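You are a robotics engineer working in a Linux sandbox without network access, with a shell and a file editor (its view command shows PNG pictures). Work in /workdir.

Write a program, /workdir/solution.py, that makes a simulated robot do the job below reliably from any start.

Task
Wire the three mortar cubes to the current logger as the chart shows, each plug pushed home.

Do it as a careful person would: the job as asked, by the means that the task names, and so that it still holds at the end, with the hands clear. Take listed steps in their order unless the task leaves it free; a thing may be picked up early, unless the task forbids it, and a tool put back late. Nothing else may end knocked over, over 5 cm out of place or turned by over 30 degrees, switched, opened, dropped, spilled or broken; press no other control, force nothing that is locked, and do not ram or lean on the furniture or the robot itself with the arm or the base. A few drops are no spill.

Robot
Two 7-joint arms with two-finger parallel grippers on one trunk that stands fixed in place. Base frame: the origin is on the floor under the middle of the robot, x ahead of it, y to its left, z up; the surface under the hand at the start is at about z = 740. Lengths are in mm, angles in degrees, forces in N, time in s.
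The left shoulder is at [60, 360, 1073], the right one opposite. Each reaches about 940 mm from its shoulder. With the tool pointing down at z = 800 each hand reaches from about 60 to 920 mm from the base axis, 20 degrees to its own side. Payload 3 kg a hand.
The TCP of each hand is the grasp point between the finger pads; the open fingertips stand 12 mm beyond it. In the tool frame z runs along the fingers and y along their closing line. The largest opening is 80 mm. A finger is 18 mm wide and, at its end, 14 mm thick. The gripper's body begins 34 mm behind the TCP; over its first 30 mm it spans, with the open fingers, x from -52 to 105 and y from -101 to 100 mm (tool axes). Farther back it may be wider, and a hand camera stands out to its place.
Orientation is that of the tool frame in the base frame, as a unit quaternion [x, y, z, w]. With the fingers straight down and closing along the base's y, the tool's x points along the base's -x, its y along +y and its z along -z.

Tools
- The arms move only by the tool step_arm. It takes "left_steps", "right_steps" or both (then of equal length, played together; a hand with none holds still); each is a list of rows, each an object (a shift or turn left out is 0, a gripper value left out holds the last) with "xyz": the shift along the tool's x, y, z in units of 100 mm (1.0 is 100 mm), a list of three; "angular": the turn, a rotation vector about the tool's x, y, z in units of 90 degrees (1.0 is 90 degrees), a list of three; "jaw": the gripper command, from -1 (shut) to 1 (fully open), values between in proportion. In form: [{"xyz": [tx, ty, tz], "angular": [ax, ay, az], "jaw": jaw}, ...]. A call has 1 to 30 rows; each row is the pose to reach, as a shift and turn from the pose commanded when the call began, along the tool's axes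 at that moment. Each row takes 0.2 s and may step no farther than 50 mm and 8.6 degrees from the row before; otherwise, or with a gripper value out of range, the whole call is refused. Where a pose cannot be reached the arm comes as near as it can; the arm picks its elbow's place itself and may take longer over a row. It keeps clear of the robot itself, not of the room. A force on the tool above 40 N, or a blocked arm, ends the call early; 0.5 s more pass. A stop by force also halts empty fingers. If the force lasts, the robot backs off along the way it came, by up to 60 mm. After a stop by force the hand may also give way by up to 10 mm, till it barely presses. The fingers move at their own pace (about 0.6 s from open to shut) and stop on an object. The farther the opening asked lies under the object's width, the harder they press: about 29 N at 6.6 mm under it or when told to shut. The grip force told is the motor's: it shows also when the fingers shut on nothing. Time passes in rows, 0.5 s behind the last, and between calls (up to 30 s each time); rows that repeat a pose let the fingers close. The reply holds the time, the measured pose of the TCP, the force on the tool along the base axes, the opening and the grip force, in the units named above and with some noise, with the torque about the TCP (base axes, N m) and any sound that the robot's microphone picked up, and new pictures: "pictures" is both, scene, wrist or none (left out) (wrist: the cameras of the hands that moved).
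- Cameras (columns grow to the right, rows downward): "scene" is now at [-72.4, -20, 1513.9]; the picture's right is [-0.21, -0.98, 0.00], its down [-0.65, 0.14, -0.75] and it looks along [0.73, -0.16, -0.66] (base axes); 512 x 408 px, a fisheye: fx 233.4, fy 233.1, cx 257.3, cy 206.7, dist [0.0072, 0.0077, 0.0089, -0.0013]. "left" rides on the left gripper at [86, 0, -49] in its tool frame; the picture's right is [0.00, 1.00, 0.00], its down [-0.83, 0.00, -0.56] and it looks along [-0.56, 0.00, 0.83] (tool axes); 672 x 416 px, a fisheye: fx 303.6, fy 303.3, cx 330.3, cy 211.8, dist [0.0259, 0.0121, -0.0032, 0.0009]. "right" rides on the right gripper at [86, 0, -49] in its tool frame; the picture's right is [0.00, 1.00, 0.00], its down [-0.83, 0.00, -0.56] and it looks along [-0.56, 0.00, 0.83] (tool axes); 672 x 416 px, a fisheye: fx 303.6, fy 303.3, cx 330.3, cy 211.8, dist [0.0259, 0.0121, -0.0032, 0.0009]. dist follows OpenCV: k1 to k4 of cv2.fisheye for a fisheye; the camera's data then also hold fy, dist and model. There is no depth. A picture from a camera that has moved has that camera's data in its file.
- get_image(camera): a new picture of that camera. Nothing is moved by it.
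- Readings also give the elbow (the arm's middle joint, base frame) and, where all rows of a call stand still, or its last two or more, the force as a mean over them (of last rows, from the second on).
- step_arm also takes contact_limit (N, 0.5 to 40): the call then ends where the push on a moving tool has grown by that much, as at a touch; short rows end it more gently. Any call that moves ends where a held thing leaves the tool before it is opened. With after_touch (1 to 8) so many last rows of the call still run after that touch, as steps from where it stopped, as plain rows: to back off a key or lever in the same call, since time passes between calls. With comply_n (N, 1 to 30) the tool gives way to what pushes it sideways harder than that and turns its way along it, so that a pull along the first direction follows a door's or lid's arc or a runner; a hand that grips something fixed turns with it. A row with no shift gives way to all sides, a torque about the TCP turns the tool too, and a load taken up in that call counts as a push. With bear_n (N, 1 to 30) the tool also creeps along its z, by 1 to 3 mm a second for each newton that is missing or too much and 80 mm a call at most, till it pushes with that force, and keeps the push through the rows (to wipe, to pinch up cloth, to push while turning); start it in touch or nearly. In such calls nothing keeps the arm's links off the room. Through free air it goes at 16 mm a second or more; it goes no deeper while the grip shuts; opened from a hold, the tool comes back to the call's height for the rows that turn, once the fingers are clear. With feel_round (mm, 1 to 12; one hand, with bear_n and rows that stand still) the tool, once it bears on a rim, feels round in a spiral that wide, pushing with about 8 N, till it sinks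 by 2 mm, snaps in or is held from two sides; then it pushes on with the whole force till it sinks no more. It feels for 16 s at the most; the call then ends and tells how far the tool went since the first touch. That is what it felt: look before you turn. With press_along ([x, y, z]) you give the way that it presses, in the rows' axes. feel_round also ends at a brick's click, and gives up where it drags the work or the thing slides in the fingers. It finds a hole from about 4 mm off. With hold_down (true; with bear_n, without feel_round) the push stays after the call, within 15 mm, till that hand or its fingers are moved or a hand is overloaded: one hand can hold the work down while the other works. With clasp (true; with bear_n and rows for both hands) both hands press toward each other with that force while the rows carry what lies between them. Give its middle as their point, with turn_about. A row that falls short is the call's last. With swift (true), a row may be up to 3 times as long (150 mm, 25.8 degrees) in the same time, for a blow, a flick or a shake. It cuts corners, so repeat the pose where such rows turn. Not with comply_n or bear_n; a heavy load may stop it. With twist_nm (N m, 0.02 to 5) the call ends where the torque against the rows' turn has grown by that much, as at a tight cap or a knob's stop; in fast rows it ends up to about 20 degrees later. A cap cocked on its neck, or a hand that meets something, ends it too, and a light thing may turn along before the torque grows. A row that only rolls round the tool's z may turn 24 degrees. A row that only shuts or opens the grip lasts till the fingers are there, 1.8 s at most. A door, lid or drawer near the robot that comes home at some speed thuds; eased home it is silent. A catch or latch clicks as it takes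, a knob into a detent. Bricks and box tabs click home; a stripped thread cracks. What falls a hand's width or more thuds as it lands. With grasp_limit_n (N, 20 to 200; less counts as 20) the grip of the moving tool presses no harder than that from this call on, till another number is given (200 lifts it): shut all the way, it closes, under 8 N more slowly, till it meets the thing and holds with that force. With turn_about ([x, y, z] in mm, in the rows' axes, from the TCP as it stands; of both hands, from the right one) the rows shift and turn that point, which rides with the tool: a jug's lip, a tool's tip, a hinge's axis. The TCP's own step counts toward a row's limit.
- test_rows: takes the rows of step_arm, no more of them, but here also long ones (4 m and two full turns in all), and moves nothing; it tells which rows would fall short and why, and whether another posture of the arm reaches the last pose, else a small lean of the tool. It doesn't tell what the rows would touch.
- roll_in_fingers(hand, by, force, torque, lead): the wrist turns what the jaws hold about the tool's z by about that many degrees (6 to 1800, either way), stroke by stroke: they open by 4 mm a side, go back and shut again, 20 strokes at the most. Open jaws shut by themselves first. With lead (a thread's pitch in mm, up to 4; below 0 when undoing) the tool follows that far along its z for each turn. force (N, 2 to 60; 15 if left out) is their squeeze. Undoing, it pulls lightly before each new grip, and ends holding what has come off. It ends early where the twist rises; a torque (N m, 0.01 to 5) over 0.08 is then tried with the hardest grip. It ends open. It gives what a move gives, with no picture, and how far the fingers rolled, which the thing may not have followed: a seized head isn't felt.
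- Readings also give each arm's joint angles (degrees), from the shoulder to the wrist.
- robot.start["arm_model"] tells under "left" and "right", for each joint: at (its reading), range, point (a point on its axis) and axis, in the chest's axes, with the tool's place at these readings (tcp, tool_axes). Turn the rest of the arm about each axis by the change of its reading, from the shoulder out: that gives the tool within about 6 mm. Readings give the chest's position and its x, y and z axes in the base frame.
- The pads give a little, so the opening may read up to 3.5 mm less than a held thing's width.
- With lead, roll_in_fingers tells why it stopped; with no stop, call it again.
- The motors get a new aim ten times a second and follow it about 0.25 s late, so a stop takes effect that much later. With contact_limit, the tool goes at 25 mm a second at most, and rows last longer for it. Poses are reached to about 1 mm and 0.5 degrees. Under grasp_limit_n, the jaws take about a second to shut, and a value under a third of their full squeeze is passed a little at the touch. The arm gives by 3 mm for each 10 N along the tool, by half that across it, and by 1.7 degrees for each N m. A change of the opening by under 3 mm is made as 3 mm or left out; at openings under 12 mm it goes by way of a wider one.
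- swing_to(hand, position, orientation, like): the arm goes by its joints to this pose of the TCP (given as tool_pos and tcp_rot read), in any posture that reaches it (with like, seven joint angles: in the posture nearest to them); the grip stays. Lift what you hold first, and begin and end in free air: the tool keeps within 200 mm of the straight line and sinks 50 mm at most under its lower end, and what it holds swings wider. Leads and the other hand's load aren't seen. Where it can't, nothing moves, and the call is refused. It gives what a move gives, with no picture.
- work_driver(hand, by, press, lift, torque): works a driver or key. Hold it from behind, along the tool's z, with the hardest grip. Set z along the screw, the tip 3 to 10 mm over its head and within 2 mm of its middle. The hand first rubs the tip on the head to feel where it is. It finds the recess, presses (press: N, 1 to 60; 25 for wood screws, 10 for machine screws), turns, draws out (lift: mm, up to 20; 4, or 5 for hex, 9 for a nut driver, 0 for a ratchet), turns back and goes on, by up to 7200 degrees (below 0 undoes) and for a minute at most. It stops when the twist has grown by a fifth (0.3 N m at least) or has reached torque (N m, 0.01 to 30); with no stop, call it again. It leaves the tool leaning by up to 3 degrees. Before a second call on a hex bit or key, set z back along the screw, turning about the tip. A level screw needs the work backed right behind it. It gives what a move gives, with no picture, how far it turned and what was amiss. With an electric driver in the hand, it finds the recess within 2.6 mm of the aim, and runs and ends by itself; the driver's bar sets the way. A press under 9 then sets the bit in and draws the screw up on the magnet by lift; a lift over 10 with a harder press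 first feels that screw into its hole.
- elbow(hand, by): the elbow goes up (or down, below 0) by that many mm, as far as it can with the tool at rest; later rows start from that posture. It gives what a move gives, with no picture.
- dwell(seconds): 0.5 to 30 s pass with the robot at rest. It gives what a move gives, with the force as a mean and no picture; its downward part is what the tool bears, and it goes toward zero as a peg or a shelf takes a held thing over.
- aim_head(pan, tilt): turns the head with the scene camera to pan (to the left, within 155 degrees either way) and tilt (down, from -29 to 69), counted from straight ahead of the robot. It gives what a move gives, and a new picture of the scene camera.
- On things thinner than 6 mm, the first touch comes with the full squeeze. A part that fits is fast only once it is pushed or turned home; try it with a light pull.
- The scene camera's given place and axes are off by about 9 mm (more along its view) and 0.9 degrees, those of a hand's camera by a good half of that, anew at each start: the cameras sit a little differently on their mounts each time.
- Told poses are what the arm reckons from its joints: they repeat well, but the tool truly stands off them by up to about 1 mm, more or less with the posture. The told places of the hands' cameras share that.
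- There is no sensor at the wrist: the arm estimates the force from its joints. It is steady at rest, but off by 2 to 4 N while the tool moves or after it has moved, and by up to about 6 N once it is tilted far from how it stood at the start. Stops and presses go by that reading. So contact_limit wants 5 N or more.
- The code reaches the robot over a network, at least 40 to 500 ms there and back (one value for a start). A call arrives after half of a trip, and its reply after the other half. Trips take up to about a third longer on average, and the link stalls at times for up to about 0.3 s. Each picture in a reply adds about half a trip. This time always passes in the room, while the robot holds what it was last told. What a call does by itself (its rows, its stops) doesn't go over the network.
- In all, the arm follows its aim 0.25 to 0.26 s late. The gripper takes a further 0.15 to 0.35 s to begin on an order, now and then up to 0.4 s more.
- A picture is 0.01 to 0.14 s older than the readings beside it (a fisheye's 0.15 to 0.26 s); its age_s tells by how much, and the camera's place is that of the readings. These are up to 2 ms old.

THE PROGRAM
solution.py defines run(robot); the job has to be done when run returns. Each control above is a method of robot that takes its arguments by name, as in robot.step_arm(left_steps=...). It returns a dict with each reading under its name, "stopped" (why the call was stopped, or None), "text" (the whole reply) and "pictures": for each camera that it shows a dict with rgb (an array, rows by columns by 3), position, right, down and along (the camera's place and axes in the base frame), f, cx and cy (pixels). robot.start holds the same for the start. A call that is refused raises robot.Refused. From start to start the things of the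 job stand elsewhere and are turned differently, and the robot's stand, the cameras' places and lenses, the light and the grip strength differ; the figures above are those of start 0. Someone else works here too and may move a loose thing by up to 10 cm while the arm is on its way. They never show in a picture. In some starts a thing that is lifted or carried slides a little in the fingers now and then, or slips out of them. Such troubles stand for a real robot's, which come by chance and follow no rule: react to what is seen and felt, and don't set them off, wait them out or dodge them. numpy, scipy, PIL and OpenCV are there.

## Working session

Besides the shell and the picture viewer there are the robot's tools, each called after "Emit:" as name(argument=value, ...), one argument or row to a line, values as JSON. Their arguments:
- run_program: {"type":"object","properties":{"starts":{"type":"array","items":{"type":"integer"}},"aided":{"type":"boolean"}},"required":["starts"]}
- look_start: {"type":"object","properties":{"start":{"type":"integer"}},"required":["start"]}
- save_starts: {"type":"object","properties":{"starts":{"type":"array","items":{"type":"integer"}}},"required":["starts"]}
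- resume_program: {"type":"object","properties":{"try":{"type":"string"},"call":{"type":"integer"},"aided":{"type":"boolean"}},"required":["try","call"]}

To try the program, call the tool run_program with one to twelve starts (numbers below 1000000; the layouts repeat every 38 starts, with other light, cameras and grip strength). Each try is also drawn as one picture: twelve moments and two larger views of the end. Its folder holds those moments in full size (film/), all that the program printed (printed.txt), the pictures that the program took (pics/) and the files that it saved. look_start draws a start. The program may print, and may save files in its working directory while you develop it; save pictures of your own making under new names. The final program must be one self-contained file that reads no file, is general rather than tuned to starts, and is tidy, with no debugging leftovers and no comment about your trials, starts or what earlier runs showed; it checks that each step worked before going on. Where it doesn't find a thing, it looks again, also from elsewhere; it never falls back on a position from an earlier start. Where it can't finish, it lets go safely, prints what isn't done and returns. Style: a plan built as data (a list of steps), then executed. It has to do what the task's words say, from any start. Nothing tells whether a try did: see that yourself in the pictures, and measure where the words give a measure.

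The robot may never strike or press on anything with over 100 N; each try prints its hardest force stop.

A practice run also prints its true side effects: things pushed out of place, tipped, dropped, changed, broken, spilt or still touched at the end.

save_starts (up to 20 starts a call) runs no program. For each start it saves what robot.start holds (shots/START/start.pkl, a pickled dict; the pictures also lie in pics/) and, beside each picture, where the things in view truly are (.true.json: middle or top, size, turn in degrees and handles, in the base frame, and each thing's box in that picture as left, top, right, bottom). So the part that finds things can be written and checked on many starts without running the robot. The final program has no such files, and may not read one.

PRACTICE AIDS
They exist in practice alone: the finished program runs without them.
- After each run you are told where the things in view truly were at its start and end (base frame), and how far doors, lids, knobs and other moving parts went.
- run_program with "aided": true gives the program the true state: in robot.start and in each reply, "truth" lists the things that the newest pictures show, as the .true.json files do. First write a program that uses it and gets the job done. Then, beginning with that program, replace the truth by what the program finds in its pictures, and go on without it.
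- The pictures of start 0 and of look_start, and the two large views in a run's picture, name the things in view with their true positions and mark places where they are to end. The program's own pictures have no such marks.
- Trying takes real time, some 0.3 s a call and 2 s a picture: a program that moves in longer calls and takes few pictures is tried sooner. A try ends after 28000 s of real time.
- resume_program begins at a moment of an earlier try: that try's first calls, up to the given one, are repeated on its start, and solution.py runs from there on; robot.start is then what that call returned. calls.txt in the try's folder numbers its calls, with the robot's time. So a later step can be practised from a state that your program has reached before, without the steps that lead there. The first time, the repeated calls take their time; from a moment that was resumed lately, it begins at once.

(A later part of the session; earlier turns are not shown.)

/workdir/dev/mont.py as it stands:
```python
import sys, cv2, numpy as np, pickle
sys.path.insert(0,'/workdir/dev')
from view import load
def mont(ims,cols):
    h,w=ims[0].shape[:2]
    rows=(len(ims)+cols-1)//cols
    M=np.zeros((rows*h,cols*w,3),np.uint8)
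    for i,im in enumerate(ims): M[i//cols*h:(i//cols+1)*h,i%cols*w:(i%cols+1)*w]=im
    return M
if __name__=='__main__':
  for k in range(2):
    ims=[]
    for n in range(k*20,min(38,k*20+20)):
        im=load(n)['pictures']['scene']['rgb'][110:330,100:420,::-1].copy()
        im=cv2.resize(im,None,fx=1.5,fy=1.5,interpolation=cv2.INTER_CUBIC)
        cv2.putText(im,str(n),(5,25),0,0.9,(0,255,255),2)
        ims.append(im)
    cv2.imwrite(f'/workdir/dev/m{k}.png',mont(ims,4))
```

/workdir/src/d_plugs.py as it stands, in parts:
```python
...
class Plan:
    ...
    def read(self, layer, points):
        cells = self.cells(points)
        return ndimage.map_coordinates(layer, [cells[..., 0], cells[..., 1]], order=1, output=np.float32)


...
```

Emit:
run_program(
  starts=[0,2,4,7,11,12,13,14,15,19],
  aided=true,
)

```text
start 0: the program ran to its end; ended at 1496 s after 631 calls; force stops 0; side effects: none; picture: runs/017_start0/film.png
truly, at the start (base frame, mm): red lead middle [423.0, 198.0, 742.0]; red plug middle [421.0, 4.0, 746.0], turned 6.0 degrees; red plug middle [461.0, 8.0, 746.0], turned 6.0 degrees; black lead middle [524.0, 205.0, 742.0]; black plug middle [515.0, 12.0, 746.0], turned 3.0 degrees; black plug middle [555.0, 14.0, 746.0], turned 3.0 degrees; red lead middle [624.0, 194.0, 742.0]; red plug middle [610.0, 11.0, 746.0], turned -14.0 degrees; red plug middle [648.0, 1.0, 746.0], turned -14.0 degrees; black lead middle [537.0, -249.0, 742.0]; black plug middle [520.0, -56.0, 746.0], turned -1.0 degrees; black plug middle [560.0, -56.0, 746.0], turned 0.0 degrees; red lead middle [512.0, -339.0, 743.0]; red plug middle [509.0, -145.0, 746.0], turned -5.0 degrees; red plug middle [549.0, -149.0, 746.0], turned -5.0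 degrees; black lead middle [598.0, -373.0, 742.0]
truly, at the end (base frame, mm): red lead middle [542.0, 125.0, 758.0]; red plug middle [705.0, -54.0, 780.0], turned -93.0 degrees; red plug middle [705.0, 302.0, 800.0], turned 93.0 degrees; black lead middle [589.0, 88.0, 764.0]; black plug middle [705.0, -97.0, 780.0], turned -91.0 degrees; black plug middle [705.0, 258.0, 800.0], turned 90.0 degrees; red lead middle [536.0, 4.0, 756.0]; red plug middle [705.0, -147.0, 780.0], turned 92.0 degrees; red plug middle [705.0, 168.0, 800.0], turned -92.0 degrees; black lead middle [588.0, -91.0, 760.0]; black plug middle [705.0, -308.0, 800.0], turned 1.0 degrees; black plug middle [705.0, 124.0, 800.0], turned -88.0 degrees; red lead middle [536.0, -120.0, 756.0]; red plug middle [705.0, 41.0, 780.0], turned 89.0 degrees; red plug middle [705.0, -264.0, 800.0], turned -89.0 degrees; black lead middle [521.0, -95.0, 752.0]
all six leads are plugged home

start 2: the program ran to its end; ended at 1707 s after 712 calls; force stops 2, the hardest at 40 N; side effects: none; picture: runs/017_start2/film.png
truly, at the start (base frame, mm): red lead middle [544.0, 253.0, 743.0]; red plug middle [476.0, 71.0, 746.0], turned -14.0 degrees; red plug middle [516.0, 63.0, 746.0], turned -9.0 degrees; black lead middle [574.0, 169.0, 743.0]; black plug middle [516.0, -23.0, 746.0], turned -7.0 degrees; black plug middle [558.0, -14.0, 746.0], turned -4.0 degrees; red lead middle [623.0, 171.0, 743.0]; red plug middle [647.0, -21.0, 746.0], turned 10.0 degrees; red plug middle [686.0, -12.0, 746.0], turned 15.0 degrees; black lead middle [390.0, -249.0, 652.0]; black plug middle [481.0, -148.0, 746.0], turned 138.0 degrees; black plug middle [504.0, -177.0, 746.0], turned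 132.0 degrees; red lead middle [581.0, -375.0, 742.0]; red plug middle [557.0, -183.0, 746.0], turned 1.0 degrees; red plug middle [597.0, -182.0, 746.0], turned 1.0 degrees; black lead middle [668.0, -332.0, 742.0]
truly, at the end (base frame, mm): red lead middle [698.0, 112.0, 781.0]; red plug middle [755.0, -78.0, 780.0], turned -93.0 degrees; red plug middle [755.0, 293.0, 800.0], turned 90.0 degrees; black lead middle [702.0, 108.0, 766.0]; black plug middle [755.0, -122.0, 780.0], turned -91.0 degrees; black plug middle [755.0, 249.0, 800.0], turned -90.0 degrees; red lead middle [645.0, -82.0, 766.0]; red plug middle [755.0, -172.0, 780.0], turned -91.0 degrees; red plug middle [748.0, 161.0, 800.0], turned 88.0 degrees; black lead middle [582.0, -186.0, 754.0]; black plug middle [755.0, -28.0, 780.0], turned 87.0 degrees; black plug middle [755.0, -330.0, 800.0], turned 90.0 degrees; red lead middle [586.0, -143.0, 756.0]; red plug middle [755.0, 16.0, 780.0], turned -88.0 degrees; red plug middle [755.0, -286.0, 800.0], turned -23.0 degrees; black lead middle [596.0, -30.0, 755.0]
all six leads are plugged home

start 4: the program ran to its end; ended at 2390 s after 1092 calls; force stops 5, the hardest at 85 N; side effects: lg cube b tipped; lg cube b was pushed out of place; picture: runs/017_start4/film.png
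truly, at the start (base frame, mm): red lead middle [398.0, 285.0, 669.0]; red plug middle [492.0, 171.0, 746.0], turned 37.0 degrees; red plug middle [518.0, 199.0, 746.0], turned 51.0 degrees; black lead middle [590.0, 346.0, 744.0]; black plug middle [572.0, 161.0, 746.0], turned 10.0 degrees; black plug middle [609.0, 151.0, 746.0], turned 8.0 degrees; red lead middle [631.0, 307.0, 743.0]; red plug middle [690.0, 124.0, 746.0], turned 24.0 degrees; red plug middle [728.0, 139.0, 746.0], turned 25.0 degrees; black lead middle [383.0, -40.0, 630.0]; black plug middle [463.0, 45.0, 748.0], turned 119.0 degrees; black plug middle [484.0, 21.0, 746.0], turned 138.0 degrees; red lead middle [691.0, -122.0, 744.0]; red plug middle [593.0, 34.0, 746.0], turned 23.0 degrees; red plug middle [629.0, 50.0, 746.0], turned 25.0 degrees; black lead middle [644.0, -224.0, 742.0]
truly, at the end (base frame, mm): red lead middle [617.0, 212.0, 755.0]; red plug middle [754.0, 42.0, 780.0], turned 86.0 degrees; red plug middle [752.0, 382.0, 800.0], turned 91.0 degrees; black lead middle [646.0, 179.0, 764.0]; black plug middle [755.0, -2.0, 780.0], turned 110.0 degrees; black plug middle [754.0, 338.0, 800.0], turned 99.0 degrees; red lead middle [649.0, 140.0, 761.0]; red plug middle [755.0, -52.0, 780.0], turned 95.0 degrees; red plug middle [714.0, 116.0, 753.0], turned -65.0 degrees; black lead middle [687.0, 105.0, 799.0]; black plug middle [829.0, 206.0, 880.0], turned 172.0 degrees; black plug middle [755.0, -96.0, 780.0], turned -57.0 degrees; red lead middle [632.0, -44.0, 761.0]; red plug middle [755.0, -193.0, 800.0], turned 90.0 degrees; red plug middle [755.0, 136.0, 780.0], turned -79.0 degrees; black lead middle [590.0, -90.0, 755.0]
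not done: plug a black lead into cube B (stopped in row 3 (left hand): the force on the tool passed its limit at 49 N (the readings are from after the stop); the commanded pose is now the measured one); plug a red lead into cube B (cube B was not found again); check the plugs in cube B (cube B was not found again)

start 7: the program ran to its end; ended at 1560 s after 617 calls; force stops 1, the hardest at 125 N; side effects: none; picture: runs/017_start7/film.png
truly, at the start (base frame, mm): red lead middle [502.0, 194.0, 742.0]; red plug middle [525.0, 2.0, 746.0], turned 14.0 degrees; red plug middle [564.0, 11.0, 746.0], turned 13.0 degrees; black lead middle [677.0, 182.0, 742.0]; black plug middle [606.0, 2.0, 746.0], turned -15.0 degrees; black plug middle [644.0, -9.0, 746.0], turned -15.0 degrees; red lead middle [730.0, 153.0, 743.0]; red plug middle [719.0, -30.0, 746.0], turned -14.0 degrees; red plug middle [757.0, -40.0, 746.0], turned -13.0 degrees; black lead middle [437.0, -222.0, 638.0]; black plug middle [519.0, -127.0, 746.0], turned 139.0 degrees; black plug middle [541.0, -157.0, 746.0], turned 141.0 degrees; red lead middle [639.0, -412.0, 742.0]; red plug middle [597.0, -223.0, 746.0], turned 7.0 degrees; red plug middle [636.0, -218.0, 746.0], turned 7.0 degrees; black lead middle [723.0, -324.0, 742.0]
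truly, at the end (base frame, mm): red lead middle [634.0, 109.0, 759.0]; red plug middle [805.0, -58.0, 780.0], turned -92.0 degrees; red plug middle [791.0, 294.0, 800.0], turned -89.0 degrees; black lead middle [650.0, 68.0, 758.0]; black plug middle [802.0, 251.0, 800.0], turned -80.0 degrees; black plug middle [805.0, -102.0, 780.0], turned -97.0 degrees; red lead middle [672.0, -14.0, 758.0]; red plug middle [805.0, -152.0, 780.0], turned -90.0 degrees; red plug middle [805.0, 152.0, 800.0], turned 90.0 degrees; black lead middle [650.0, -152.0, 754.0]; black plug middle [805.0, -8.0, 780.0], turned -89.0 degrees; black plug middle [805.0, -329.0, 800.0], turned 88.0 degrees; red lead middle [638.0, -137.0, 756.0]; red plug middle [805.0, 36.0, 780.0], turned -83.0 degrees; red plug middle [805.0, -285.0, 800.0], turned -89.0 degrees; black lead middle [690.0, -16.0, 755.0]
all six leads are plugged home

start 11: the program ran to its end; ended at 1421 s after 632 calls; force stops 0; side effects: none; picture: runs/017_start11/film.png
truly, at the start (base frame, mm): red lead middle [472.0, 317.0, 742.0]; red plug middle [423.0, 131.0, 746.0], turned -9.0 degrees; red plug middle [462.0, 124.0, 746.0], turned -9.0 degrees; black lead middle [558.0, 223.0, 742.0]; black plug middle [487.0, 43.0, 746.0], turned -15.0 degrees; black plug middle [525.0, 32.0, 746.0], turned -15.0 degrees; red lead middle [624.0, 278.0, 743.0]; red plug middle [582.0, 111.0, 746.0], turned -33.0 degrees; red plug middle [615.0, 89.0, 746.0], turned -32.0 degrees; black lead middle [483.0, -215.0, 742.0]; black plug middle [416.0, -32.0, 746.0], turned 16.0 degrees; black plug middle [456.0, -25.0, 746.0], turned 14.0 degrees; red lead middle [543.0, -254.0, 743.0]; red plug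 middle [499.0, -67.0, 746.0], turned 8.0 degrees; red plug middle [539.0, -59.0, 746.0], turned 7.0 degrees; black lead middle [621.0, -281.0, 742.0]
truly, at the end (base frame, mm): red lead middle [534.0, 209.0, 759.0]; red plug middle [705.0, 42.0, 780.0], turned -91.0 degrees; red plug middle [694.0, 390.0, 800.0], turned -94.0 degrees; black lead middle [551.0, 167.0, 756.0]; black plug middle [705.0, -2.0, 780.0], turned -94.0 degrees; black plug middle [702.0, 347.0, 800.0], turned -84.0 degrees; red lead middle [611.0, 121.0, 762.0]; red plug middle [705.0, -52.0, 780.0], turned 92.0 degrees; red plug middle [705.0, 265.0, 800.0], turned 90.0 degrees; black lead middle [555.0, 77.0, 765.0]; black plug middle [705.0, 221.0, 800.0], turned 88.0 degrees; black plug middle [705.0, -96.0, 780.0], turned -86.0 degrees; red lead middle [537.0, -11.0, 753.0]; red plug middle [705.0, 136.0, 780.0], turned 20.0 degrees; red plug middle [699.0, -150.0, 800.0], turned -103.0 degrees; black lead middle [570.0, -17.0, 780.0]
all six leads are plugged home

start 12: the program ran to its end; ended at 2012 s after 871 calls; force stops 0; side effects: none; picture: runs/017_start12/film.png
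truly, at the start (base frame, mm): red lead middle [521.0, 273.0, 742.0]; red plug middle [468.0, 87.0, 746.0], turned -10.0 degrees; red plug middle [508.0, 80.0, 746.0], turned -10.0 degrees; black lead middle [638.0, 364.0, 743.0]; black plug middle [669.0, 179.0, 746.0], turned 7.0 degrees; black plug middle [570.0, 190.0, 746.0], turned -33.0 degrees; red lead middle [693.0, 276.0, 742.0]; red plug middle [614.0, 105.0, 746.0], turned -23.0 degrees; red plug middle [649.0, 85.0, 746.0], turned -14.0 degrees; black lead middle [406.0, -246.0, 682.0]; black plug middle [491.0, -115.0, 746.0], turned 149.0 degrees; black plug middle [523.0, -138.0, 746.0], turned 136.0 degrees; red lead middle [599.0, -182.0, 742.0]; red plug middle [546.0, 4.0, 746.0], turned 10.0 degrees; red plug middle [585.0, 11.0, 746.0], turned 10.0 degrees; black lead middle [694.0, -199.0, 742.0]
truly, at the end (base frame, mm): red lead middle [562.0, 81.0, 756.0]; red plug middle [750.0, -50.0, 780.0], turned -96.0 degrees; red plug middle [720.0, 238.0, 800.0], turned -138.0 degrees; black lead middle [676.0, 209.0, 758.0]; black plug middle [755.0, 357.0, 800.0], turned -90.0 degrees; black plug middle [751.0, 0.0, 780.0], turned 98.0 degrees; red lead middle [591.0, 223.0, 758.0]; red plug middle [752.0, 44.0, 780.0], turned -100.0 degrees; red plug middle [755.0, 401.0, 800.0], turned 93.0 degrees; black lead middle [602.0, -65.0, 758.0]; black plug middle [753.0, 94.0, 780.0], turned -107.0 degrees; black plug middle [755.0, -237.0, 800.0], turned 90.0 degrees; red lead middle [618.0, -36.0, 765.0]; red plug middle [753.0, 138.0, 780.0], turned -91.0 degrees; red plug middle [755.0, -193.0, 800.0], turned -90.0 degrees; black lead middle [596.0, 35.0, 759.0]
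not done: plug a black lead into cube B (a cable could not be pinched)

start 13: the program ran to its end; ended at 1650 s after 678 calls; force stops 0; side effects: none; picture: runs/017_start13/film.png
truly, at the start (base frame, mm): red lead middle [573.0, 313.0, 743.0]; red plug middle [481.0, 134.0, 746.0], turned -20.0 degrees; red plug middle [524.0, 136.0, 746.0], turned -43.0 degrees; black lead middle [587.0, 277.0, 745.0]; black plug middle [551.0, 81.0, 746.0], turned -9.0 degrees; black plug middle [587.0, 93.0, 746.0], turned -9.0 degrees; red lead middle [634.0, 309.0, 743.0]; red plug middle [651.0, 120.0, 746.0], turned 6.0 degrees; red plug middle [690.0, 122.0, 746.0], turned 13.0 degrees; black lead middle [508.0, -346.0, 742.0]; black plug middle [485.0, -154.0, 746.0], turned 1.0 degrees; black plug middle [525.0, -154.0, 746.0], turned 1.0 degrees; red lead middle [640.0, -240.0, 742.0]; red plug middle [558.0, -65.0, 746.0], turned 19.0 degrees; red plug middle [595.0, -51.0, 746.0], turned 19.0 degrees; black lead middle [698.0, -164.0, 742.0]
truly, at the end (base frame, mm): red lead middle [671.0, 213.0, 771.0]; red plug middle [753.0, 43.0, 780.0], turned 90.0 degrees; red plug middle [755.0, 410.0, 800.0], turned 90.0 degrees; black lead middle [635.0, 178.0, 764.0]; black plug middle [754.0, -2.0, 780.0], turned 88.0 degrees; black plug middle [755.0, 366.0, 800.0], turned -83.0 degrees; red lead middle [666.0, 131.0, 764.0]; red plug middle [755.0, -52.0, 780.0], turned -91.0 degrees; red plug middle [755.0, 264.0, 800.0], turned 90.0 degrees; black lead middle [593.0, -88.0, 759.0]; black plug middle [755.0, 92.0, 780.0], turned -88.0 degrees; black plug middle [755.0, -267.0, 800.0], turned 58.0 degrees; red lead middle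 [593.0, -49.0, 756.0]; red plug middle [754.0, 136.0, 780.0], turned -90.0 degrees; red plug middle [755.0, -223.0, 800.0], turned -89.0 degrees; black lead middle [681.0, 44.0, 764.0]
all six leads are plugged home

start 14: the program ran to its end; ended at 1326 s after 500 calls; force stops 0; side effects: none; picture: runs/017_start14/film.png
truly, at the start (base frame, mm): red lead middle [443.0, 202.0, 657.0]; red plug middle [532.0, 93.0, 746.0], turned -1.0 degrees; red plug middle [556.0, 124.0, 746.0], turned 39.0 degrees; black lead middle [597.0, 230.0, 742.0]; black plug middle [611.0, 37.0, 746.0], turned 10.0 degrees; black plug middle [650.0, 44.0, 746.0], turned 10.0 degrees; red lead middle [711.0, 312.0, 742.0]; red plug middle [686.0, 125.0, 746.0], turned -10.0 degrees; red plug middle [725.0, 117.0, 746.0], turned -10.0 degrees; black lead middle [441.0, -183.0, 657.0]; black plug middle [535.0, -83.0, 746.0], turned 136.0 degrees; black plug middle [560.0, -111.0, 746.0], turned 128.0 degrees; red lead middle [577.0, -299.0, 743.0]; red plug middle [612.0, -109.0, 746.0], turned -22.0 degrees; red plug middle [650.0, -120.0, 746.0], turned -21.0 degrees; black lead middle [633.0, -154.0, 743.0]
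truly, at the end (base frame, mm): red lead middle [638.0, 119.0, 757.0]; red plug middle [805.0, -53.0, 780.0], turned 93.0 degrees; red plug middle [805.0, 279.0, 800.0], turned 92.0 degrees; black lead middle [651.0, 174.0, 757.0]; black plug middle [805.0, -3.0, 780.0], turned -96.0 degrees; black plug middle [805.0, 359.0, 800.0], turned 91.0 degrees; red lead middle [689.0, 222.0, 762.0]; red plug middle [805.0, 41.0, 780.0], turned -94.0 degrees; red plug middle [805.0, 403.0, 800.0], turned 90.0 degrees; black lead middle [638.0, -55.0, 758.0]; black plug middle [805.0, 91.0, 780.0], turned 88.0 degrees; black plug middle [805.0, -224.0, 800.0], turned 90.0 degrees; red lead middle [636.0, -40.0, 757.0]; red plug middle [805.0, 135.0, 780.0], turned -65.0 degrees; red plug middle [805.0, -180.0, 800.0], turned 78.0 degrees; black lead middle [646.0, 101.0, 757.0]
all six leads are plugged home

start 15: the program ran to its end; ended at 1240 s after 489 calls; force stops 0; side effects: none; picture: runs/017_start15/film.png
truly, at the start (base frame, mm): red lead middle [511.0, 369.0, 742.0]; red plug middle [493.0, 176.0, 746.0], turned 1.0 degrees; red plug middle [533.0, 177.0, 746.0], turned 1.0 degrees; black lead middle [637.0, 343.0, 742.0]; black plug middle [612.0, 152.0, 746.0], turned -1.0 degrees; black plug middle [652.0, 151.0, 746.0], turned -1.0 degrees; red lead middle [645.0, 249.0, 742.0]; red plug middle [641.0, 54.0, 746.0], turned 20.0 degrees; red plug middle [679.0, 66.0, 746.0], turned 20.0 degrees; black lead middle [442.0, -165.0, 740.0]; black plug middle [480.0, 25.0, 746.0], turned -16.0 degrees; black plug middle [518.0, 13.0, 746.0], turned -17.0 degrees; red lead middle [628.0, -296.0, 742.0]; red plug middle [562.0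, -114.0, 746.0], turned 14.0 degrees; red plug middle [601.0, -104.0, 746.0], turned 14.0 degrees; black lead middle [715.0, -213.0, 742.0]
truly, at the end (base frame, mm): red lead middle [585.0, 230.0, 763.0]; red plug middle [731.0, 40.0, 780.0], turned -79.0 degrees; red plug middle [755.0, 405.0, 800.0], turned -91.0 degrees; black lead middle [614.0, 179.0, 758.0]; black plug middle [737.0, -4.0, 780.0], turned -85.0 degrees; black plug middle [755.0, 361.0, 800.0], turned 90.0 degrees; red lead middle [587.0, 114.0, 754.0]; red plug middle [746.0, -53.0, 780.0], turned 104.0 degrees; red plug middle [755.0, 268.0, 800.0], turned 95.0 degrees; black lead middle [584.0, 55.0, 761.0]; black plug middle [755.0, 224.0, 800.0], turned 82.0 degrees; black plug middle [752.0, -97.0, 780.0], turned -82.0 degrees; red lead middle [574.0, -65.0, 754.0]; red plug middle [719.0, 133.0, 780.0], turned -79.0 degrees; red plug middle [755.0, -193.0, 800.0], turned -87.0 degrees; black lead middle [574.0, -92.0, 755.0]
all six leads are plugged home

start 19: the program ran to its end; ended at 1269 s after 557 calls; force stops 0; side effects: none; picture: runs/017_start19/film.png
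truly, at the start (base frame, mm): red lead middle [364.0, 234.0, 701.0]; red plug middle [445.0, 79.0, 746.0], turned 30.0 degrees; red plug middle [477.0, 100.0, 746.0], turned 16.0 degrees; black lead middle [548.0, 217.0, 742.0]; black plug middle [498.0, 31.0, 746.0], turned -9.0 degrees; black plug middle [537.0, 24.0, 746.0], turned -9.0 degrees; red lead middle [664.0, 165.0, 768.0]; red plug middle [591.0, 13.0, 746.0], turned -32.0 degrees; red plug middle [625.0, -8.0, 746.0], turned -46.0 degrees; black lead middle [559.0, -355.0, 743.0]; black plug middle [447.0, -198.0, 746.0], turned -57.0 degrees; black plug middle [482.0, -176.0, 746.0], turned 112.0 degrees; red lead middle [492.0, -375.0, 743.0]; red plug middle [525.0, -186.0, 746.0], turned -111.0 degrees; red plug middle [566.0, -197.0, 746.0], turned -19.0 degrees; black lead middle [637.0, -310.0, 743.0]
truly, at the end (base frame, mm): red lead middle [581.0, 200.0, 760.0]; red plug middle [705.0, -7.0, 780.0], turned -97.0 degrees; red plug middle [702.0, 343.0, 800.0], turned 86.0 degrees; black lead middle [556.0, 128.0, 757.0]; black plug middle [705.0, -50.0, 780.0], turned -93.0 degrees; black plug middle [695.0, 300.0, 800.0], turned 90.0 degrees; red lead middle [558.0, 65.0, 755.0]; red plug middle [705.0, -100.0, 780.0], turned -92.0 degrees; red plug middle [705.0, 217.0, 800.0], turned 90.0 degrees; black lead middle [564.0, -151.0, 758.0]; black plug middle [705.0, -342.0, 800.0], turned 88.0 degrees; black plug middle [705.0, 43.0, 780.0], turned 83.0 degrees; red lead middle [552.0, -111.0, 756.0]; red plug middle [705.0, 87.0, 780.0], turned 87.0 degrees; red plug middle [705.0, -299.0, 800.0], turned -11.0 degrees; black lead middle [543.0, 52.0, 755.0]
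all six leads are plugged home
```

```bash
cd /workdir; cp -r src old/src_017; cat dev/sum.py; python3 dev/sum.py 017_start7 2>&1 | head -120
```

```text
# one line for each attempt at a plug: python3 sum.py RUN...
import sys,re
for run in sys.argv[1:]:
    print('==',run); line=''
    for l in open(f'/workdir/runs/{run}/notes.txt'):
        w=l.split()
        if not w: continue
        if w[0]=='plug':
            m=re.match(r'plug (\w+) (\d+) \[\s*(\S+)\s+(\S+)\s*\] (\S+) seen (\w+) -> (.*) (\d) t (\S+) call (\d+)',l)
            if line: print(line)
            line=f"{float(m[9]):.0f}s c{m[10]} {m[1][0]}{m[2]}>{'L' if 'log' in m[7] else m[7][-1]}{m[8]} ({float(m[3]):.0f},{float(m[4]):.0f},{m[5]}){'' if m[6]=='True' else ' UNSEEN'}"
        elif w[0]=='choice': line+=f" {w[1]}/{w[2][0]} {w[6]}"
        elif w[0]=='touch' and not 9<float(w[-1])<11.7: line+=f" touch{w[1]} w{w[-1]}"
        elif w[0]=='lay': line+=' lay'
        elif w[0]=='tug': line+='.'
        elif w[0]=='feel': line+=' F'+re.search(r'\[\s*(-?\d+)',l)[1]+('!' if 'snap' in l else '')
        elif w[0]=='shove': line+=' S'+re.search(r'\[\s*(-?\d+)',l)[1]+('!' if 'snap True' in l else '')+('' if 'backed True' in l else 'u')
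        elif w[0]=='latch': line+=' L'+('!' if 'snap True' in l else '')
        elif w[0]=='refound': line+=' r'
        elif w[0]=='SETBACK': line+=' <'+' '.join(w[1:-2])[:38]+'>'
    print(line)
== 017_start7
37s c16 b10>C1 (534,-162,34) plug/r 0.0 F58 S4! r
118s c46 b11>L1 (502,-118,50) plug/l 0.01 F18! S21 r
208s c78 r4>L4 (721,-22,-105) rake/r 0.19
238s c91 r4>L4 (722,-22,-104) rake/l 0.26
276s c107 r4>L4 (637,-22,-105) move/r 0.25 touch0.2 w13.1 <a plug could not be taken>
310s c122 r4>L4 (633,-24,-106) cable/l 0.25 lay
362s c143 r4>L4 (577,-56,-114) plug/r 0.0 F19! S12 r
443s c171 r5>B0 (765,-33,-122) rake/r 0.56
474s c184 r5>B0 (724,-22,-148) move/r 0.07 lay..... <a cable was caught>
523s c207 r5>B0 (717,-30,-140) rake/r 0.54
551s c220 r5>B0 (726,-25,-118) rake/l 0.52
588s c236 r5>B0 (705,-31,-110) rake/l 0.46
625s c252 r5>B0 (688,-24,-122) plug/l 0.56 F14 S31 r S4 L! r
730s c294 b8>B1 (715,-150,104) rake/r 0.18
760s c307 b8>B1 (638,-149,104) plug/r 0.0 lay.
808s c327 b8>B1 (586,-133,108) plug/l 0.0 F14 S8 L! r
895s c359 b9>L5 (775,-131,34) cable/r 0.62 lay
940s c377 b9>L5 (691,-214,-14) plug/r 0.0. F7 S7 L!
1006s c406 b7>A1 (598,10,-96) cable/l 0.31 lay
1051s c424 b7>A1 (545,-58,-90) plug/l 0.0 F12 S11 L! r
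1130s c453 b6>L3 (611,3,-104) plug/r 0.09 F15!
1195s c477 r0>C0 (637,-227,98) plug/r 0.0 F14 S7 L! r
1266s c506 r1>L0 (597,-229,92) plug/r 0.53. F9 r S2 L! r
1369s c546 r2>A0 (562,19,-78) plug/l 0.47 <stopped in row 3 (left hand): the forc>
1396s c558 r2>A0 (559,11,-78) plug/l 0.08 F18!
1461s c579 r3>L2 (521,10,-78) plug/r 0.0. F16! S1 r r r r
```

```bash
cd /workdir; cat dev/lib.py dev/calls.py dev/sv.py; ls runs/017_start7; du -sh runs; df -h . | tail -1
```

```text
import glob, pickle, sys, time, os
for f in sorted(glob.glob('/workdir/src/*.py')):
    exec(compile(open(f).read(), f, 'exec'))
np.set_printoptions(precision=1, suppress=True, linewidth=170)
sys.path.insert(0,'/workdir/dev')
from mont import mont
def logviews(run):
    L = pickle.load(open(f'/workdir/runs/{run}/log.pkl','rb'))
    return [View(p, h) for n,kw,r in L for h,p in r.get('pictures',{}).items() if h!='scene']
def out(im, name='m0'): cv2.imwrite(f'/workdir/dev/{name}.png', np.clip(im,0,255).astype(np.uint8)[...,::-1] if im.ndim==3 else np.clip(im,0,255).astype(np.uint8))
def load(run):
    p=f'/workdir/runs/{run}/'
    if os.path.exists(p+'log.pkl'): return pickle.load(open(p+'log.pkl','rb'))
    f=open(p+'log.stream','rb'); L=[]
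    try:
        while True: L.append(pickle.load(f))
    except Exception: pass
    return L
def note(*a): pass
import json
class Run:
    """views and things of a run, from its log or its pics"""
    def __init__(s, run):
        s.run=run; s.L=load(run); s.mount,s.audit=pickle.load(open(f'/workdir/runs/{run}/audit.pkl','rb'))
    def things(s, call):
        a=[x for x in s.audit if x['call']<=call][-1]; T=[]
        for d in a['things']:
            t=Thing.__new__(Thing); vars(t).update(d); T.append(t)
        return T
    def views(s, call):
        return [View(p,h,s.mount[h]) for h,p in s.L[call-1][2]['pictures'].items()]
    def plans(s, call):
        T=s.things(call); x=T[0].middle[0]
        return [Plan(v,(x-390,v.position[1]-330),(x+40,v.position[1]+330),[h for t in T for h in t.hulls()]) for v in s.views(call)]
import sys,pickle,numpy as np
from lib import *
run=sys.argv[1]; L=load(run)
def line(i):
    n,kw,r=L[i]
    hs=[h for h in HANDS if h+'_steps' in kw]
    o={k:v for k,v in kw.items() if not k.endswith('_steps') and k not in('press_along','pictures')}
    s=f"{i+1} t={r.get('t')} {o if o else ''} "
    for h in hs:
        s+=f"{h[0]}[{len(kw[h+'_steps'])}] {np.array(r[h+'_tool_pos'])} {angles_of(Rotation.from_quat(r[h+'_tcp_rot']).as_matrix())} F{np.array(r[h+'_contact_force'])} w{r[h+'_gripper_width']} "
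    extra=[l[:170] for l in r['text'].split('\n') if not l.startswith(('left_','right_','chest','head','t:','left joints','right joints','stops so','picture'))]
    return s+(' '.join(extra))
if len(sys.argv)>2:
    for i in range(int(sys.argv[2])-1,min(int(sys.argv[3]),len(L))): print(line(i))
else:
    for i,(n,kw,r) in enumerate(L):
        t=r['text']
        if (r.get('stopped') and 'as much as was asked' not in r['stopped'] and 'feel_round' not in kw) or 'short' in t or ('heard' in r and 'feel_round' not in kw): print(line(i))
# show logged views: python3 sv.py RUN COLS ZOOM x0,y0,x1,y1 CALLh ...
from lib import *
run,cols,z=sys.argv[1],int(sys.argv[2]),float(sys.argv[3]); a=sys.argv[4:]
crop=[int(v) for v in a.pop(0).split(',')] if ',' in a[0] else [0,0,672,416]
L=load(run)
ims=[]
for k in a:
    h={'l':'left','r':'right'}.get(k[-1]); i=int(k.rstrip('lr'))-1
    P=L[i][2]['pictures']; im=np.ascontiguousarray(P[h or list(P)[0]]['rgb'][::-1,::-1][crop[1]:crop[3],crop[0]:crop[2]])
    im=cv2.resize(im,None,fx=z,fy=z,interpolation=cv2.INTER_CUBIC); cv2.putText(im,k,(5,16),0,0.55,(255,255,0),1); ims.append(im)
out(mont(ims,cols))
audit.pkl
calls.txt
film
film.png
held_157.pkl
held_269.pkl
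held_30.pkl
held_342.pkl
held_390.pkl
held_436.pkl
held_468.pkl
held_489.pkl
held_519.pkl
held_570.pkl
held_592.pkl
held_61.pkl
log.stream
notes.txt
pics
printed.txt
solution.py
7.6G	runs
/dev/vda        252G  9.2G   72G  12% /
```

```bash
cd /workdir/dev; grep -n -B14 -A3 "force on the tool" ../runs/017_start7/notes.txt; python3 calls.py 017_start7 546 559
```

```text
205- slid -11.2 home False clean False
206- refound the logger [811.2 -80.9 780. ] 1.1 moved [-0.3 -1.6 -0. ] looks 1 {0, 1, 2, 3, 4, 5}
207-  check the logger 0 [6.] ring True home False call 527
208-  check the logger 4 [1.3] ring True home True call 527
209-  check the logger 3 [0.8] ring True home True call 527
210-  check the logger 5 [2.7] ring True home True call 527
211-  check the logger 1 [-0.7] ring True home True call 527
212- shove width 0.8 went [ 2.5 -1.3 -0.5] of 40 snap False backed True call 534
213-  latch [11.5  0.3 -0.6] [-1.4 -3.1 -0.6] [-29.3   1.5  -1.2] snap True None
214- refound the logger [809.9 -79.8 780. ] 0.1 moved [-3.   1.1 -0. ] looks 1 {0, 1, 2, 3, 4, 5}
215-plug red 2 [561.9  18.6] -78 seen True -> cube A 0 t 1369.2 call 546
216- inspect 0.74 off [-0.1 -0.   0. ] 0.0
217- choice plug left cost 0.61 trouble 0.47 tilt 10.0 yaw -78 along -7
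218- hover 0.35 [-0.6 -0.4  0. ] 1.0
219:SETBACK stopped in row 3 (left hand): the force on the tool passed its limit at 125 N (the readings are from after the stop); the commanded pose is now the me call 553
220-plug red 2 [558.9  10.6] -78 seen True -> cube A 0 t 1395.8 call 558
221- inspect 0.97 off [0.  0.6 0. ] 0.5
222- choice plug left cost 0.62 trouble 0.08 tilt 10.0 yaw -77 along -1
546 t=1369.2  l[2] [689.9  80.3 999.9] [ -0.3 -17.9  -0.2] F[ 0.5 -1.  -1.5] w80.0 r[2] [ 689.9 -240.2  999.9] [ -0.2 -17.9  -0.3] F[ 0.5  0.  -0.2] w79.8 
547 t=1372.9 {'hand': 'right', 'position': [390.0, -400.0, 1060.0], 'orientation': [0.0, 1.0, 0.0, 0.0], 'like': [-6.924181758288665, 0.0, 0.0, 120.0, 0.0, 60.0, -6.924181758288679]} 
548 t=1374.6  l[5] [634.1  18.  905.8] [  0.  -14.1   0.2] F[-0.3  0.1 -2.1] w80.0 
549 t=1378.7  l[15] [559.8  27.6 813.1] [-77.3  10.    0.2] F[ 0.2 -0.6 -1.8] w22.2 
550 t=1380.2  l[3] [560.4  26.9 770.6] [-77.3  10.    0.2] F[-0.5 -0.6 -1.8] w22.2 
551 t=1383.2 {'contact_limit': 5.0} l[11] [559.7  27.  754.2] [-77.3  10.    0.2] F[ 0.5 -1.9 -0.8] w22.2 stopped in row 11 (left hand): the force on the tool changed by as much as was asked; the commanded pose now lies on the row's line, as far along as the tool got
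552 t=1384.2  l[1] [559.7  27.3 757.3] [-77.3  10.    0.2] F[-0.3 -1.5 -2.8] w22.2 
553 t=1385.7  l[5] [561.8  28.  763.6] [-77.6  10.3   0.5] F[ 0.6 -0.2  2.7] w1.0 stopped in row 3 (left hand): the force on the tool passed its limit at 125 N (the readings are from after the stop); the commanded pose is now the measured one
554 t=1387.2  l[4] [561.2  27.1 903.1] [-77.7  10.3   0.5] F[-1.1 -2.1 -1.4] w1.0 
555 t=1388.4  l[2] [563.2  26.8 957.3] [-77.7  10.5   0.7] F[ 3.9 -3.4 -7.9] w1.0 
556 t=1391.1 {'hand': 'left', 'position': [689.8861471603097, 80.2117085101174, 1000.0], 'orientation': [0.0, 0.9876883405951378, 0.0, -0.15643446504023087], 'like': [23.951098169348327, 0.0, 0.0, 120.0, 0.0, 60.0, 23.951098169348313]} 
557 t=1394.2 {'hand': 'right', 'position': [689.8861471603097, -239.7882914898826, 1000.0], 'orientation': [0.0, 0.9876883405951378, 0.0, -0.15643446504023087], 'like': [10.792660129358227, 0.0, 0.0, 120.0, 0.0, 60.0, 10.792660129358227]} 
558 t=1395.8  l[2] [689.4  80.2 999.9] [  0.2 -17.9   0. ] F[ 0.7 -0.2 -1.1] w79.8 r[2] [ 690.3 -239.8 1000. ] [  0.  -18.1   0.2] F[ 0.9 -1.1  0.3] w79.8 
559 t=1399.4 {'hand': 'right', 'position': [390.0, -400.0, 1060.0], 'orientation': [0.0, 1.0, 0.0, 0.0], 'like': [-6.924181758288665, 0.0, 0.0, 120.0, 0.0, 60.0, -6.924181758288679]} 
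```

```bash
cd /workdir; python3 - <<'E'
import re
s=open('dev/sum.py').read()
s=s.replace("        elif w[0]=='tug'","        elif w[0]=='held': line+=f' h{float(w[1]):.0f}/{float(w[2]):.0f}'\n        elif w[0]=='sought': line+=' seek'\n        elif w[0]=='check': line+=''\n        elif w[0]=='tug'")
open('dev/sum.py','w').write(s)
E
python3 dev/sum.py 017_start4 017_start12 017_start2
```

```text
== 017_start4
31s c14 r0>A0 (512,205,-39) plug/l 0.0. h-2/0 F16 S24 r S5! r
117s c53 r1>L2 (503,180,-92) plug/l 0.0 h-2/0 F13 S6!
180s c80 b11>L5 (478,16,32) plug/r 0.05 h-3/1 F14 S5! r
255s c114 b10>B1 (446,58,54) plug/l 0.0 h-9/5 <a plug has turned in the fingers> lay.
317s c139 b10>B1 (643,102,2) plug/l 0.62 h-2/-0 F52 r <a plug has come out of its socket>
376s c164 b10>B1 (730,204,4) plug/l 0.36 <a plug was not where it had been seen>
397s c173 b10>B1 (729,205,4) cable/l 0.18 <a cable could not be pinched>
427s c188 b10>B1 (729,207,2) cable/l 0.49 <a cable could not be pinched>
456s c203 b10>B1 (730,205,4) cable/l 0.18 <a cable could not be pinched>
485s c218 b10>B1 (730,203,5) rake/l 0.85
512s c231 r2>L4 (657,124,-62) plug/l 0.0. h-2/0 F13 S1 L!
577s c260 r3>B0 (733,139,-114) <a plug lies where it cannot be taken>
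589s c266 r3>B0 (733,139,-114) <a plug lies where it cannot be taken>
602s c272 r3>B0 (733,138,-114) <a plug lies where it cannot be taken>
614s c278 r3>B0 (733,138,-114) <a plug lies where it cannot be taken>
627s c284 r3>B0 (733,138,-114) <a plug lies where it cannot be taken>
639s c290 r3>B0 (733,139,-114) <a plug lies where it cannot be taken>
652s c296 r3>B0 (733,138,-114) <a plug lies where it cannot be taken>
664s c302 r3>B0 (733,139,-114) <a plug lies where it cannot be taken>
676s c308 b6>L1 (674,-42,74) rake/l 0.06
712s c324 b6>L1 (596,-36,90) plug/r 0.43 h0/-0 F14 S7!
771s c351 b7>C1 (714,-54,92) rake/r 1.12
800s c364 b7>C1 (611,-55,100) rake/l 0.26
832s c380 b7>C1 (600,-53,103) cable/r 0.43 lay
887s c401 b7>C1 (600,-52,106) UNSEEN seek cable/r 0.74 lay
937s c421 b7>C1 (579,-150,-121) plug/r 0.41 h0/0 F12 S3 L! r
1018s c456 r5>C0 (633,42,106) rake/l 0.38
1056s c474 r5>C0 (574,40,94) move/l 0.73 touch7.2 w32.3 <a plug could not be taken>
1086s c490 r5>C0 (574,40,93) cable/r 0.68 lay
1127s c508 r5>C0 (437,18,169) plug/r 0.43 h2/-0 F12 S6!
1197s c538 r4>L0 (586,27,108) plug/r 0.39 h0/-0 F20! S18 r
1257s c564 b8>L3 (557,70,-104) plug/l 0.15. h-2/-0 F13 S3 L!
1320s c593 b9>A1 (584,70,-93) plug/l 0.0 h-4/2 F15 S4 L! r r r r
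1408s c629 b10>B1 (728,205,4) cable/l 0.12 <a cable could not be pinched>
1436s c644 b10>B1 (728,205,4) cable/l 0.25 lay... <a cable was caught>
1472s c664 b10>B1 (725,218,12) cable/l 0.5 lay... <a cable was caught>
1508s c684 b10>B1 (725,215,17) cable/l 2.64 <a cable could not be pinched> <cube B was not found again> <cube B was not found again> <cube B was not found again> <cube B was not found again> <cube B was not found again>
1661s c761 r3>B0 (724,129,-122) UNSEEN seek cable/l 0.49 <stopped in row 14 (left hand): the for>
1688s c772 r3>B0 (751,124,-96) UNSEEN seek cable/l 1.29 lay.. <cube B was not found again> <cube B was not found again> <cube B was not found again>
1785s c819 r3>B0 (711,200,-48) plug/l 0.06 <stopped in row 3 (left hand): the forc> <cube B was not found again> r r <cube B was not found again> <cube B was not found again> r <cube B was not found again> <cube B was not found again> <cube B was not found again> <cube B was not found again> <cube B was not found again> <cube B was not found again> <cube B was not found again>
2035s c938 b10>B1 (726,212,15) UNSEEN seek cable/l 0.86 <stopped in row 3 (left hand): the forc>
2054s c947 r3>B0 (711,199,-48) plug/l 0.0 <stopped in row 3 (left hand): the forc>
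2073s c956 r3>B0 (711,199,-50) plug/l 0.03 <stopped in row 2 (left hand): the forc>
2091s c965 r3>B0 (711,199,-50) cable/l 0.08 lay.
2137s c984 r3>B0 (546,125,-52) plug/l 0.0 lay <cube B was not found again>
2202s c1015 r3>B0 (582,78,-35) plug/l 0.0 lay <cube B was not found again>
2262s c1043 r3>B0 (556,274,-90) plug/l 0.0 h2/-1 F50 <cube B was not found again> <cube B was not found again> r r <cube B was not found again> <cube B was not found again> r
== 017_start12
32s c14 b6>C1 (517,-144,46) plug/r 0.0 h2/-1 F15 S1 L!
99s c44 b7>L1 (512,-120,122) plug/r 0.0 h-3/-0 F14 S18! r
175s c75 b8>B1 (638,-23,100) rake/l 0.04.
202s c89 b8>B1 (590,-29,97) plug/l 0.55 h-2/-1 F13 S40 r <a plug has come out of its socket>
291s c124 b8>B1 (672,229,-6) UNSEEN seek cable/r 1.91 <a cable could not be pinched>
335s c143 b8>B1 (778,-164,76) UNSEEN seek cable/l 0.86 <a cable could not be pinched>
380s c162 b8>B1 (739,263,7) UNSEEN seek cable/r 1.97 <a cable could not be pinched>
424s c181 b8>B1 (774,-149,77) UNSEEN seek cable/l 0.27 lay
482s c204 b8>B1 (631,303,84) UNSEEN seek cable/r 2.4 lay
538s c224 b9>L5 (707,-4,98) rake/r 1.48
568s c237 b9>L5 (694,-36,76) rake/l 0.2
605s c253 b9>L5 (596,-35,110) plug/r 0.53 h0/-1 F16 S49! r
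681s c286 r0>L2 (617,113,-110) plug/l 0.26 h-2/1 F14 S6!
741s c313 r1>A0 (655,89,-120) rake/l 0.06
769s c326 r1>A0 (613,83,-121) rake/l 0.09
795s c339 r1>A0 (596,80,-126) plug/l 0.03 h-3/1 F16 S2 L!
869s c367 b10>L3 (561,193,-90) move/l 0.24 lay
911s c386 b10>L3 (641,208,-122) plug/l 0.0 h-2/0 F18!
970s c407 b11>A1 (607,176,-29) plug/l 0.0 h-4/2 F17 S3!
1045s c434 r5>C0 (565,8,104) cable/r 0.37 lay
1089s c452 r5>C0 (489,-4,100) plug/r 0.0 h-2/-0 F14 S2 L!
1158s c480 r4>L0 (538,-0,86) plug/l 0.08 h0/0 F16!
1216s c501 r2>B0 (510,88,-100) plug/l 0.0 h-2/0 F16!
1277s c522 r3>L4 (470,95,-98) plug/l 0.0 h0/0 F13 S2 L! r r r r
1372s c560 b8>B1 (316,390,94) UNSEEN seek cable/l 2.34 lay... <a cable was caught> r
1423s c583 b8>B1 (741,195,21) rake/l 0.68
1455s c598 b8>B1 (741,197,18) UNSEEN seek cable/l 1.89 lay... <a cable was caught> r
1511s c623 b8>B1 (737,200,18) rake/l 0.98
1538s c636 b8>B1 (739,172,15) cable/l 2.05 lay... <a cable was caught>
1580s c656 b8>B1 (733,186,18) cable/l 2.39 lay... <a cable was caught> r
1624s c678 b8>B1 (733,188,14) cable/l 4.02 lay... <a cable was caught>
1659s c697 b8>B1 (722,186,18) cable/l 2.49 lay... <a cable was caught> r r r r
1717s c725 b8>B1 (717,179,8) rake/l 1.26
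1746s c739 b8>B1 (717,182,10) cable/l 2.01 <a cable could not be pinched>
1773s c754 b8>B1 (716,184,9) cable/l 5.51 <a cable could not be pinched>
1802s c769 b8>B1 (717,182,9) cable/l 5.26 <a cable could not be pinched>
1831s c784 b8>B1 (716,183,12) cable/l 5.26 lay... <a cable was caught>
1875s c806 b8>B1 (717,182,10) cable/l 6.5 lay... <a cable was caught>
1917s c827 b8>B1 (717,181,11) cable/l 7.16 lay... <a cable was caught>
1961s c848 b8>B1 (717,182,10) cable/l 8.12 <a cable could not be pinched> r r r r
== 017_start2
35s c16 b8>C1 (498,-181,38) plug/r 0.0 h2/-2 F36 r S37 r r S1 L! r
139s c60 b9>L1 (464,-135,37) plug/l 0.0 h2/-2 F17 S26! r
217s c91 r4>L4 (646,-11,-78) plug/r 0.0 h0/0 F12 S22 r S2 L! r
307s c129 r5>B0 (693,-12,-128) rake/l 0.2
345s c145 r5>B0 (636,-24,-146) plug/l 1.95 touch10.3 w16.6 <a plug could not be taken>
376s c159 r5>B0 (636,-24,-146) cable/l 1.66 lay... <a cable was caught>
426s c180 r5>B0 (650,13,-166) move/l 0.03 lay
471s c200 r5>B0 (603,-30,164) plug/l 0.34 h14/-4 <a plug has turned in the fingers> lay
537s c226 r5>B0 (545,187,22) plug/l 0.0 h2/-1 F22 S17 L! r
606s c255 b10>B1 (643,-157,110) rake/r 0.06.
634s c269 b10>B1 (592,-156,108) plug/r 0.01 touch0.4 w14.1 <a plug could not be taken>
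670s c284 b10>B1 (594,-156,111) move/l 0.08 lay.
719s c307 b10>B1 (637,-132,112) plug/r 0.0 h-9/2 F15 S1 L!
788s c335 b11>L5 (702,-124,100) rake/r 0.09.
817s c349 b11>L5 (626,-122,134) seek plug/r 0.51.. h-3/1 F17 S6!
903s c380 r3>C0 (597,-190,104) plug/r 0.46... <a cable was caught>
950s c402 r3>C0 (589,-195,108) cable/r 0.0 lay
997s c420 r3>C0 (497,-166,114) plug/r 0.0 h-4/4 F14 S4 L!
1067s c449 r2>L0 (553,-190,92) cable/r 0.0 lay <stopped in row 2 (right hand): the for>
1108s c466 r2>L0 (499,-184,94) plug/r 0.0 h-4/0 F16 S16 L! r
1192s c498 b7>A1 (538,-8,-130) cable/l 0.78 lay
1237s c516 b7>A1 (609,22,-39) move/l 0.46 lay..... <a cable was caught>
1294s c541 b7>A1 (607,22,-42) plug/l 0.0. h12/-7 <a plug has turned in the fingers> lay
1356s c567 b7>A1 (558,243,-22) plug/l 0.0 h3/-3 F58 S21! r
1434s c598 b6>L3 (503,4,-136) plug/l 0.11 h4/-3 F12 S22 r S4! r
1529s c639 r0>A0 (546,59,-180) plug/l 0.0 h3/-2 F15 S10! r
1604s c670 r1>L2 (476,81,-130) plug/l 0.0 h3/-2 F12 S6! r r r r
```

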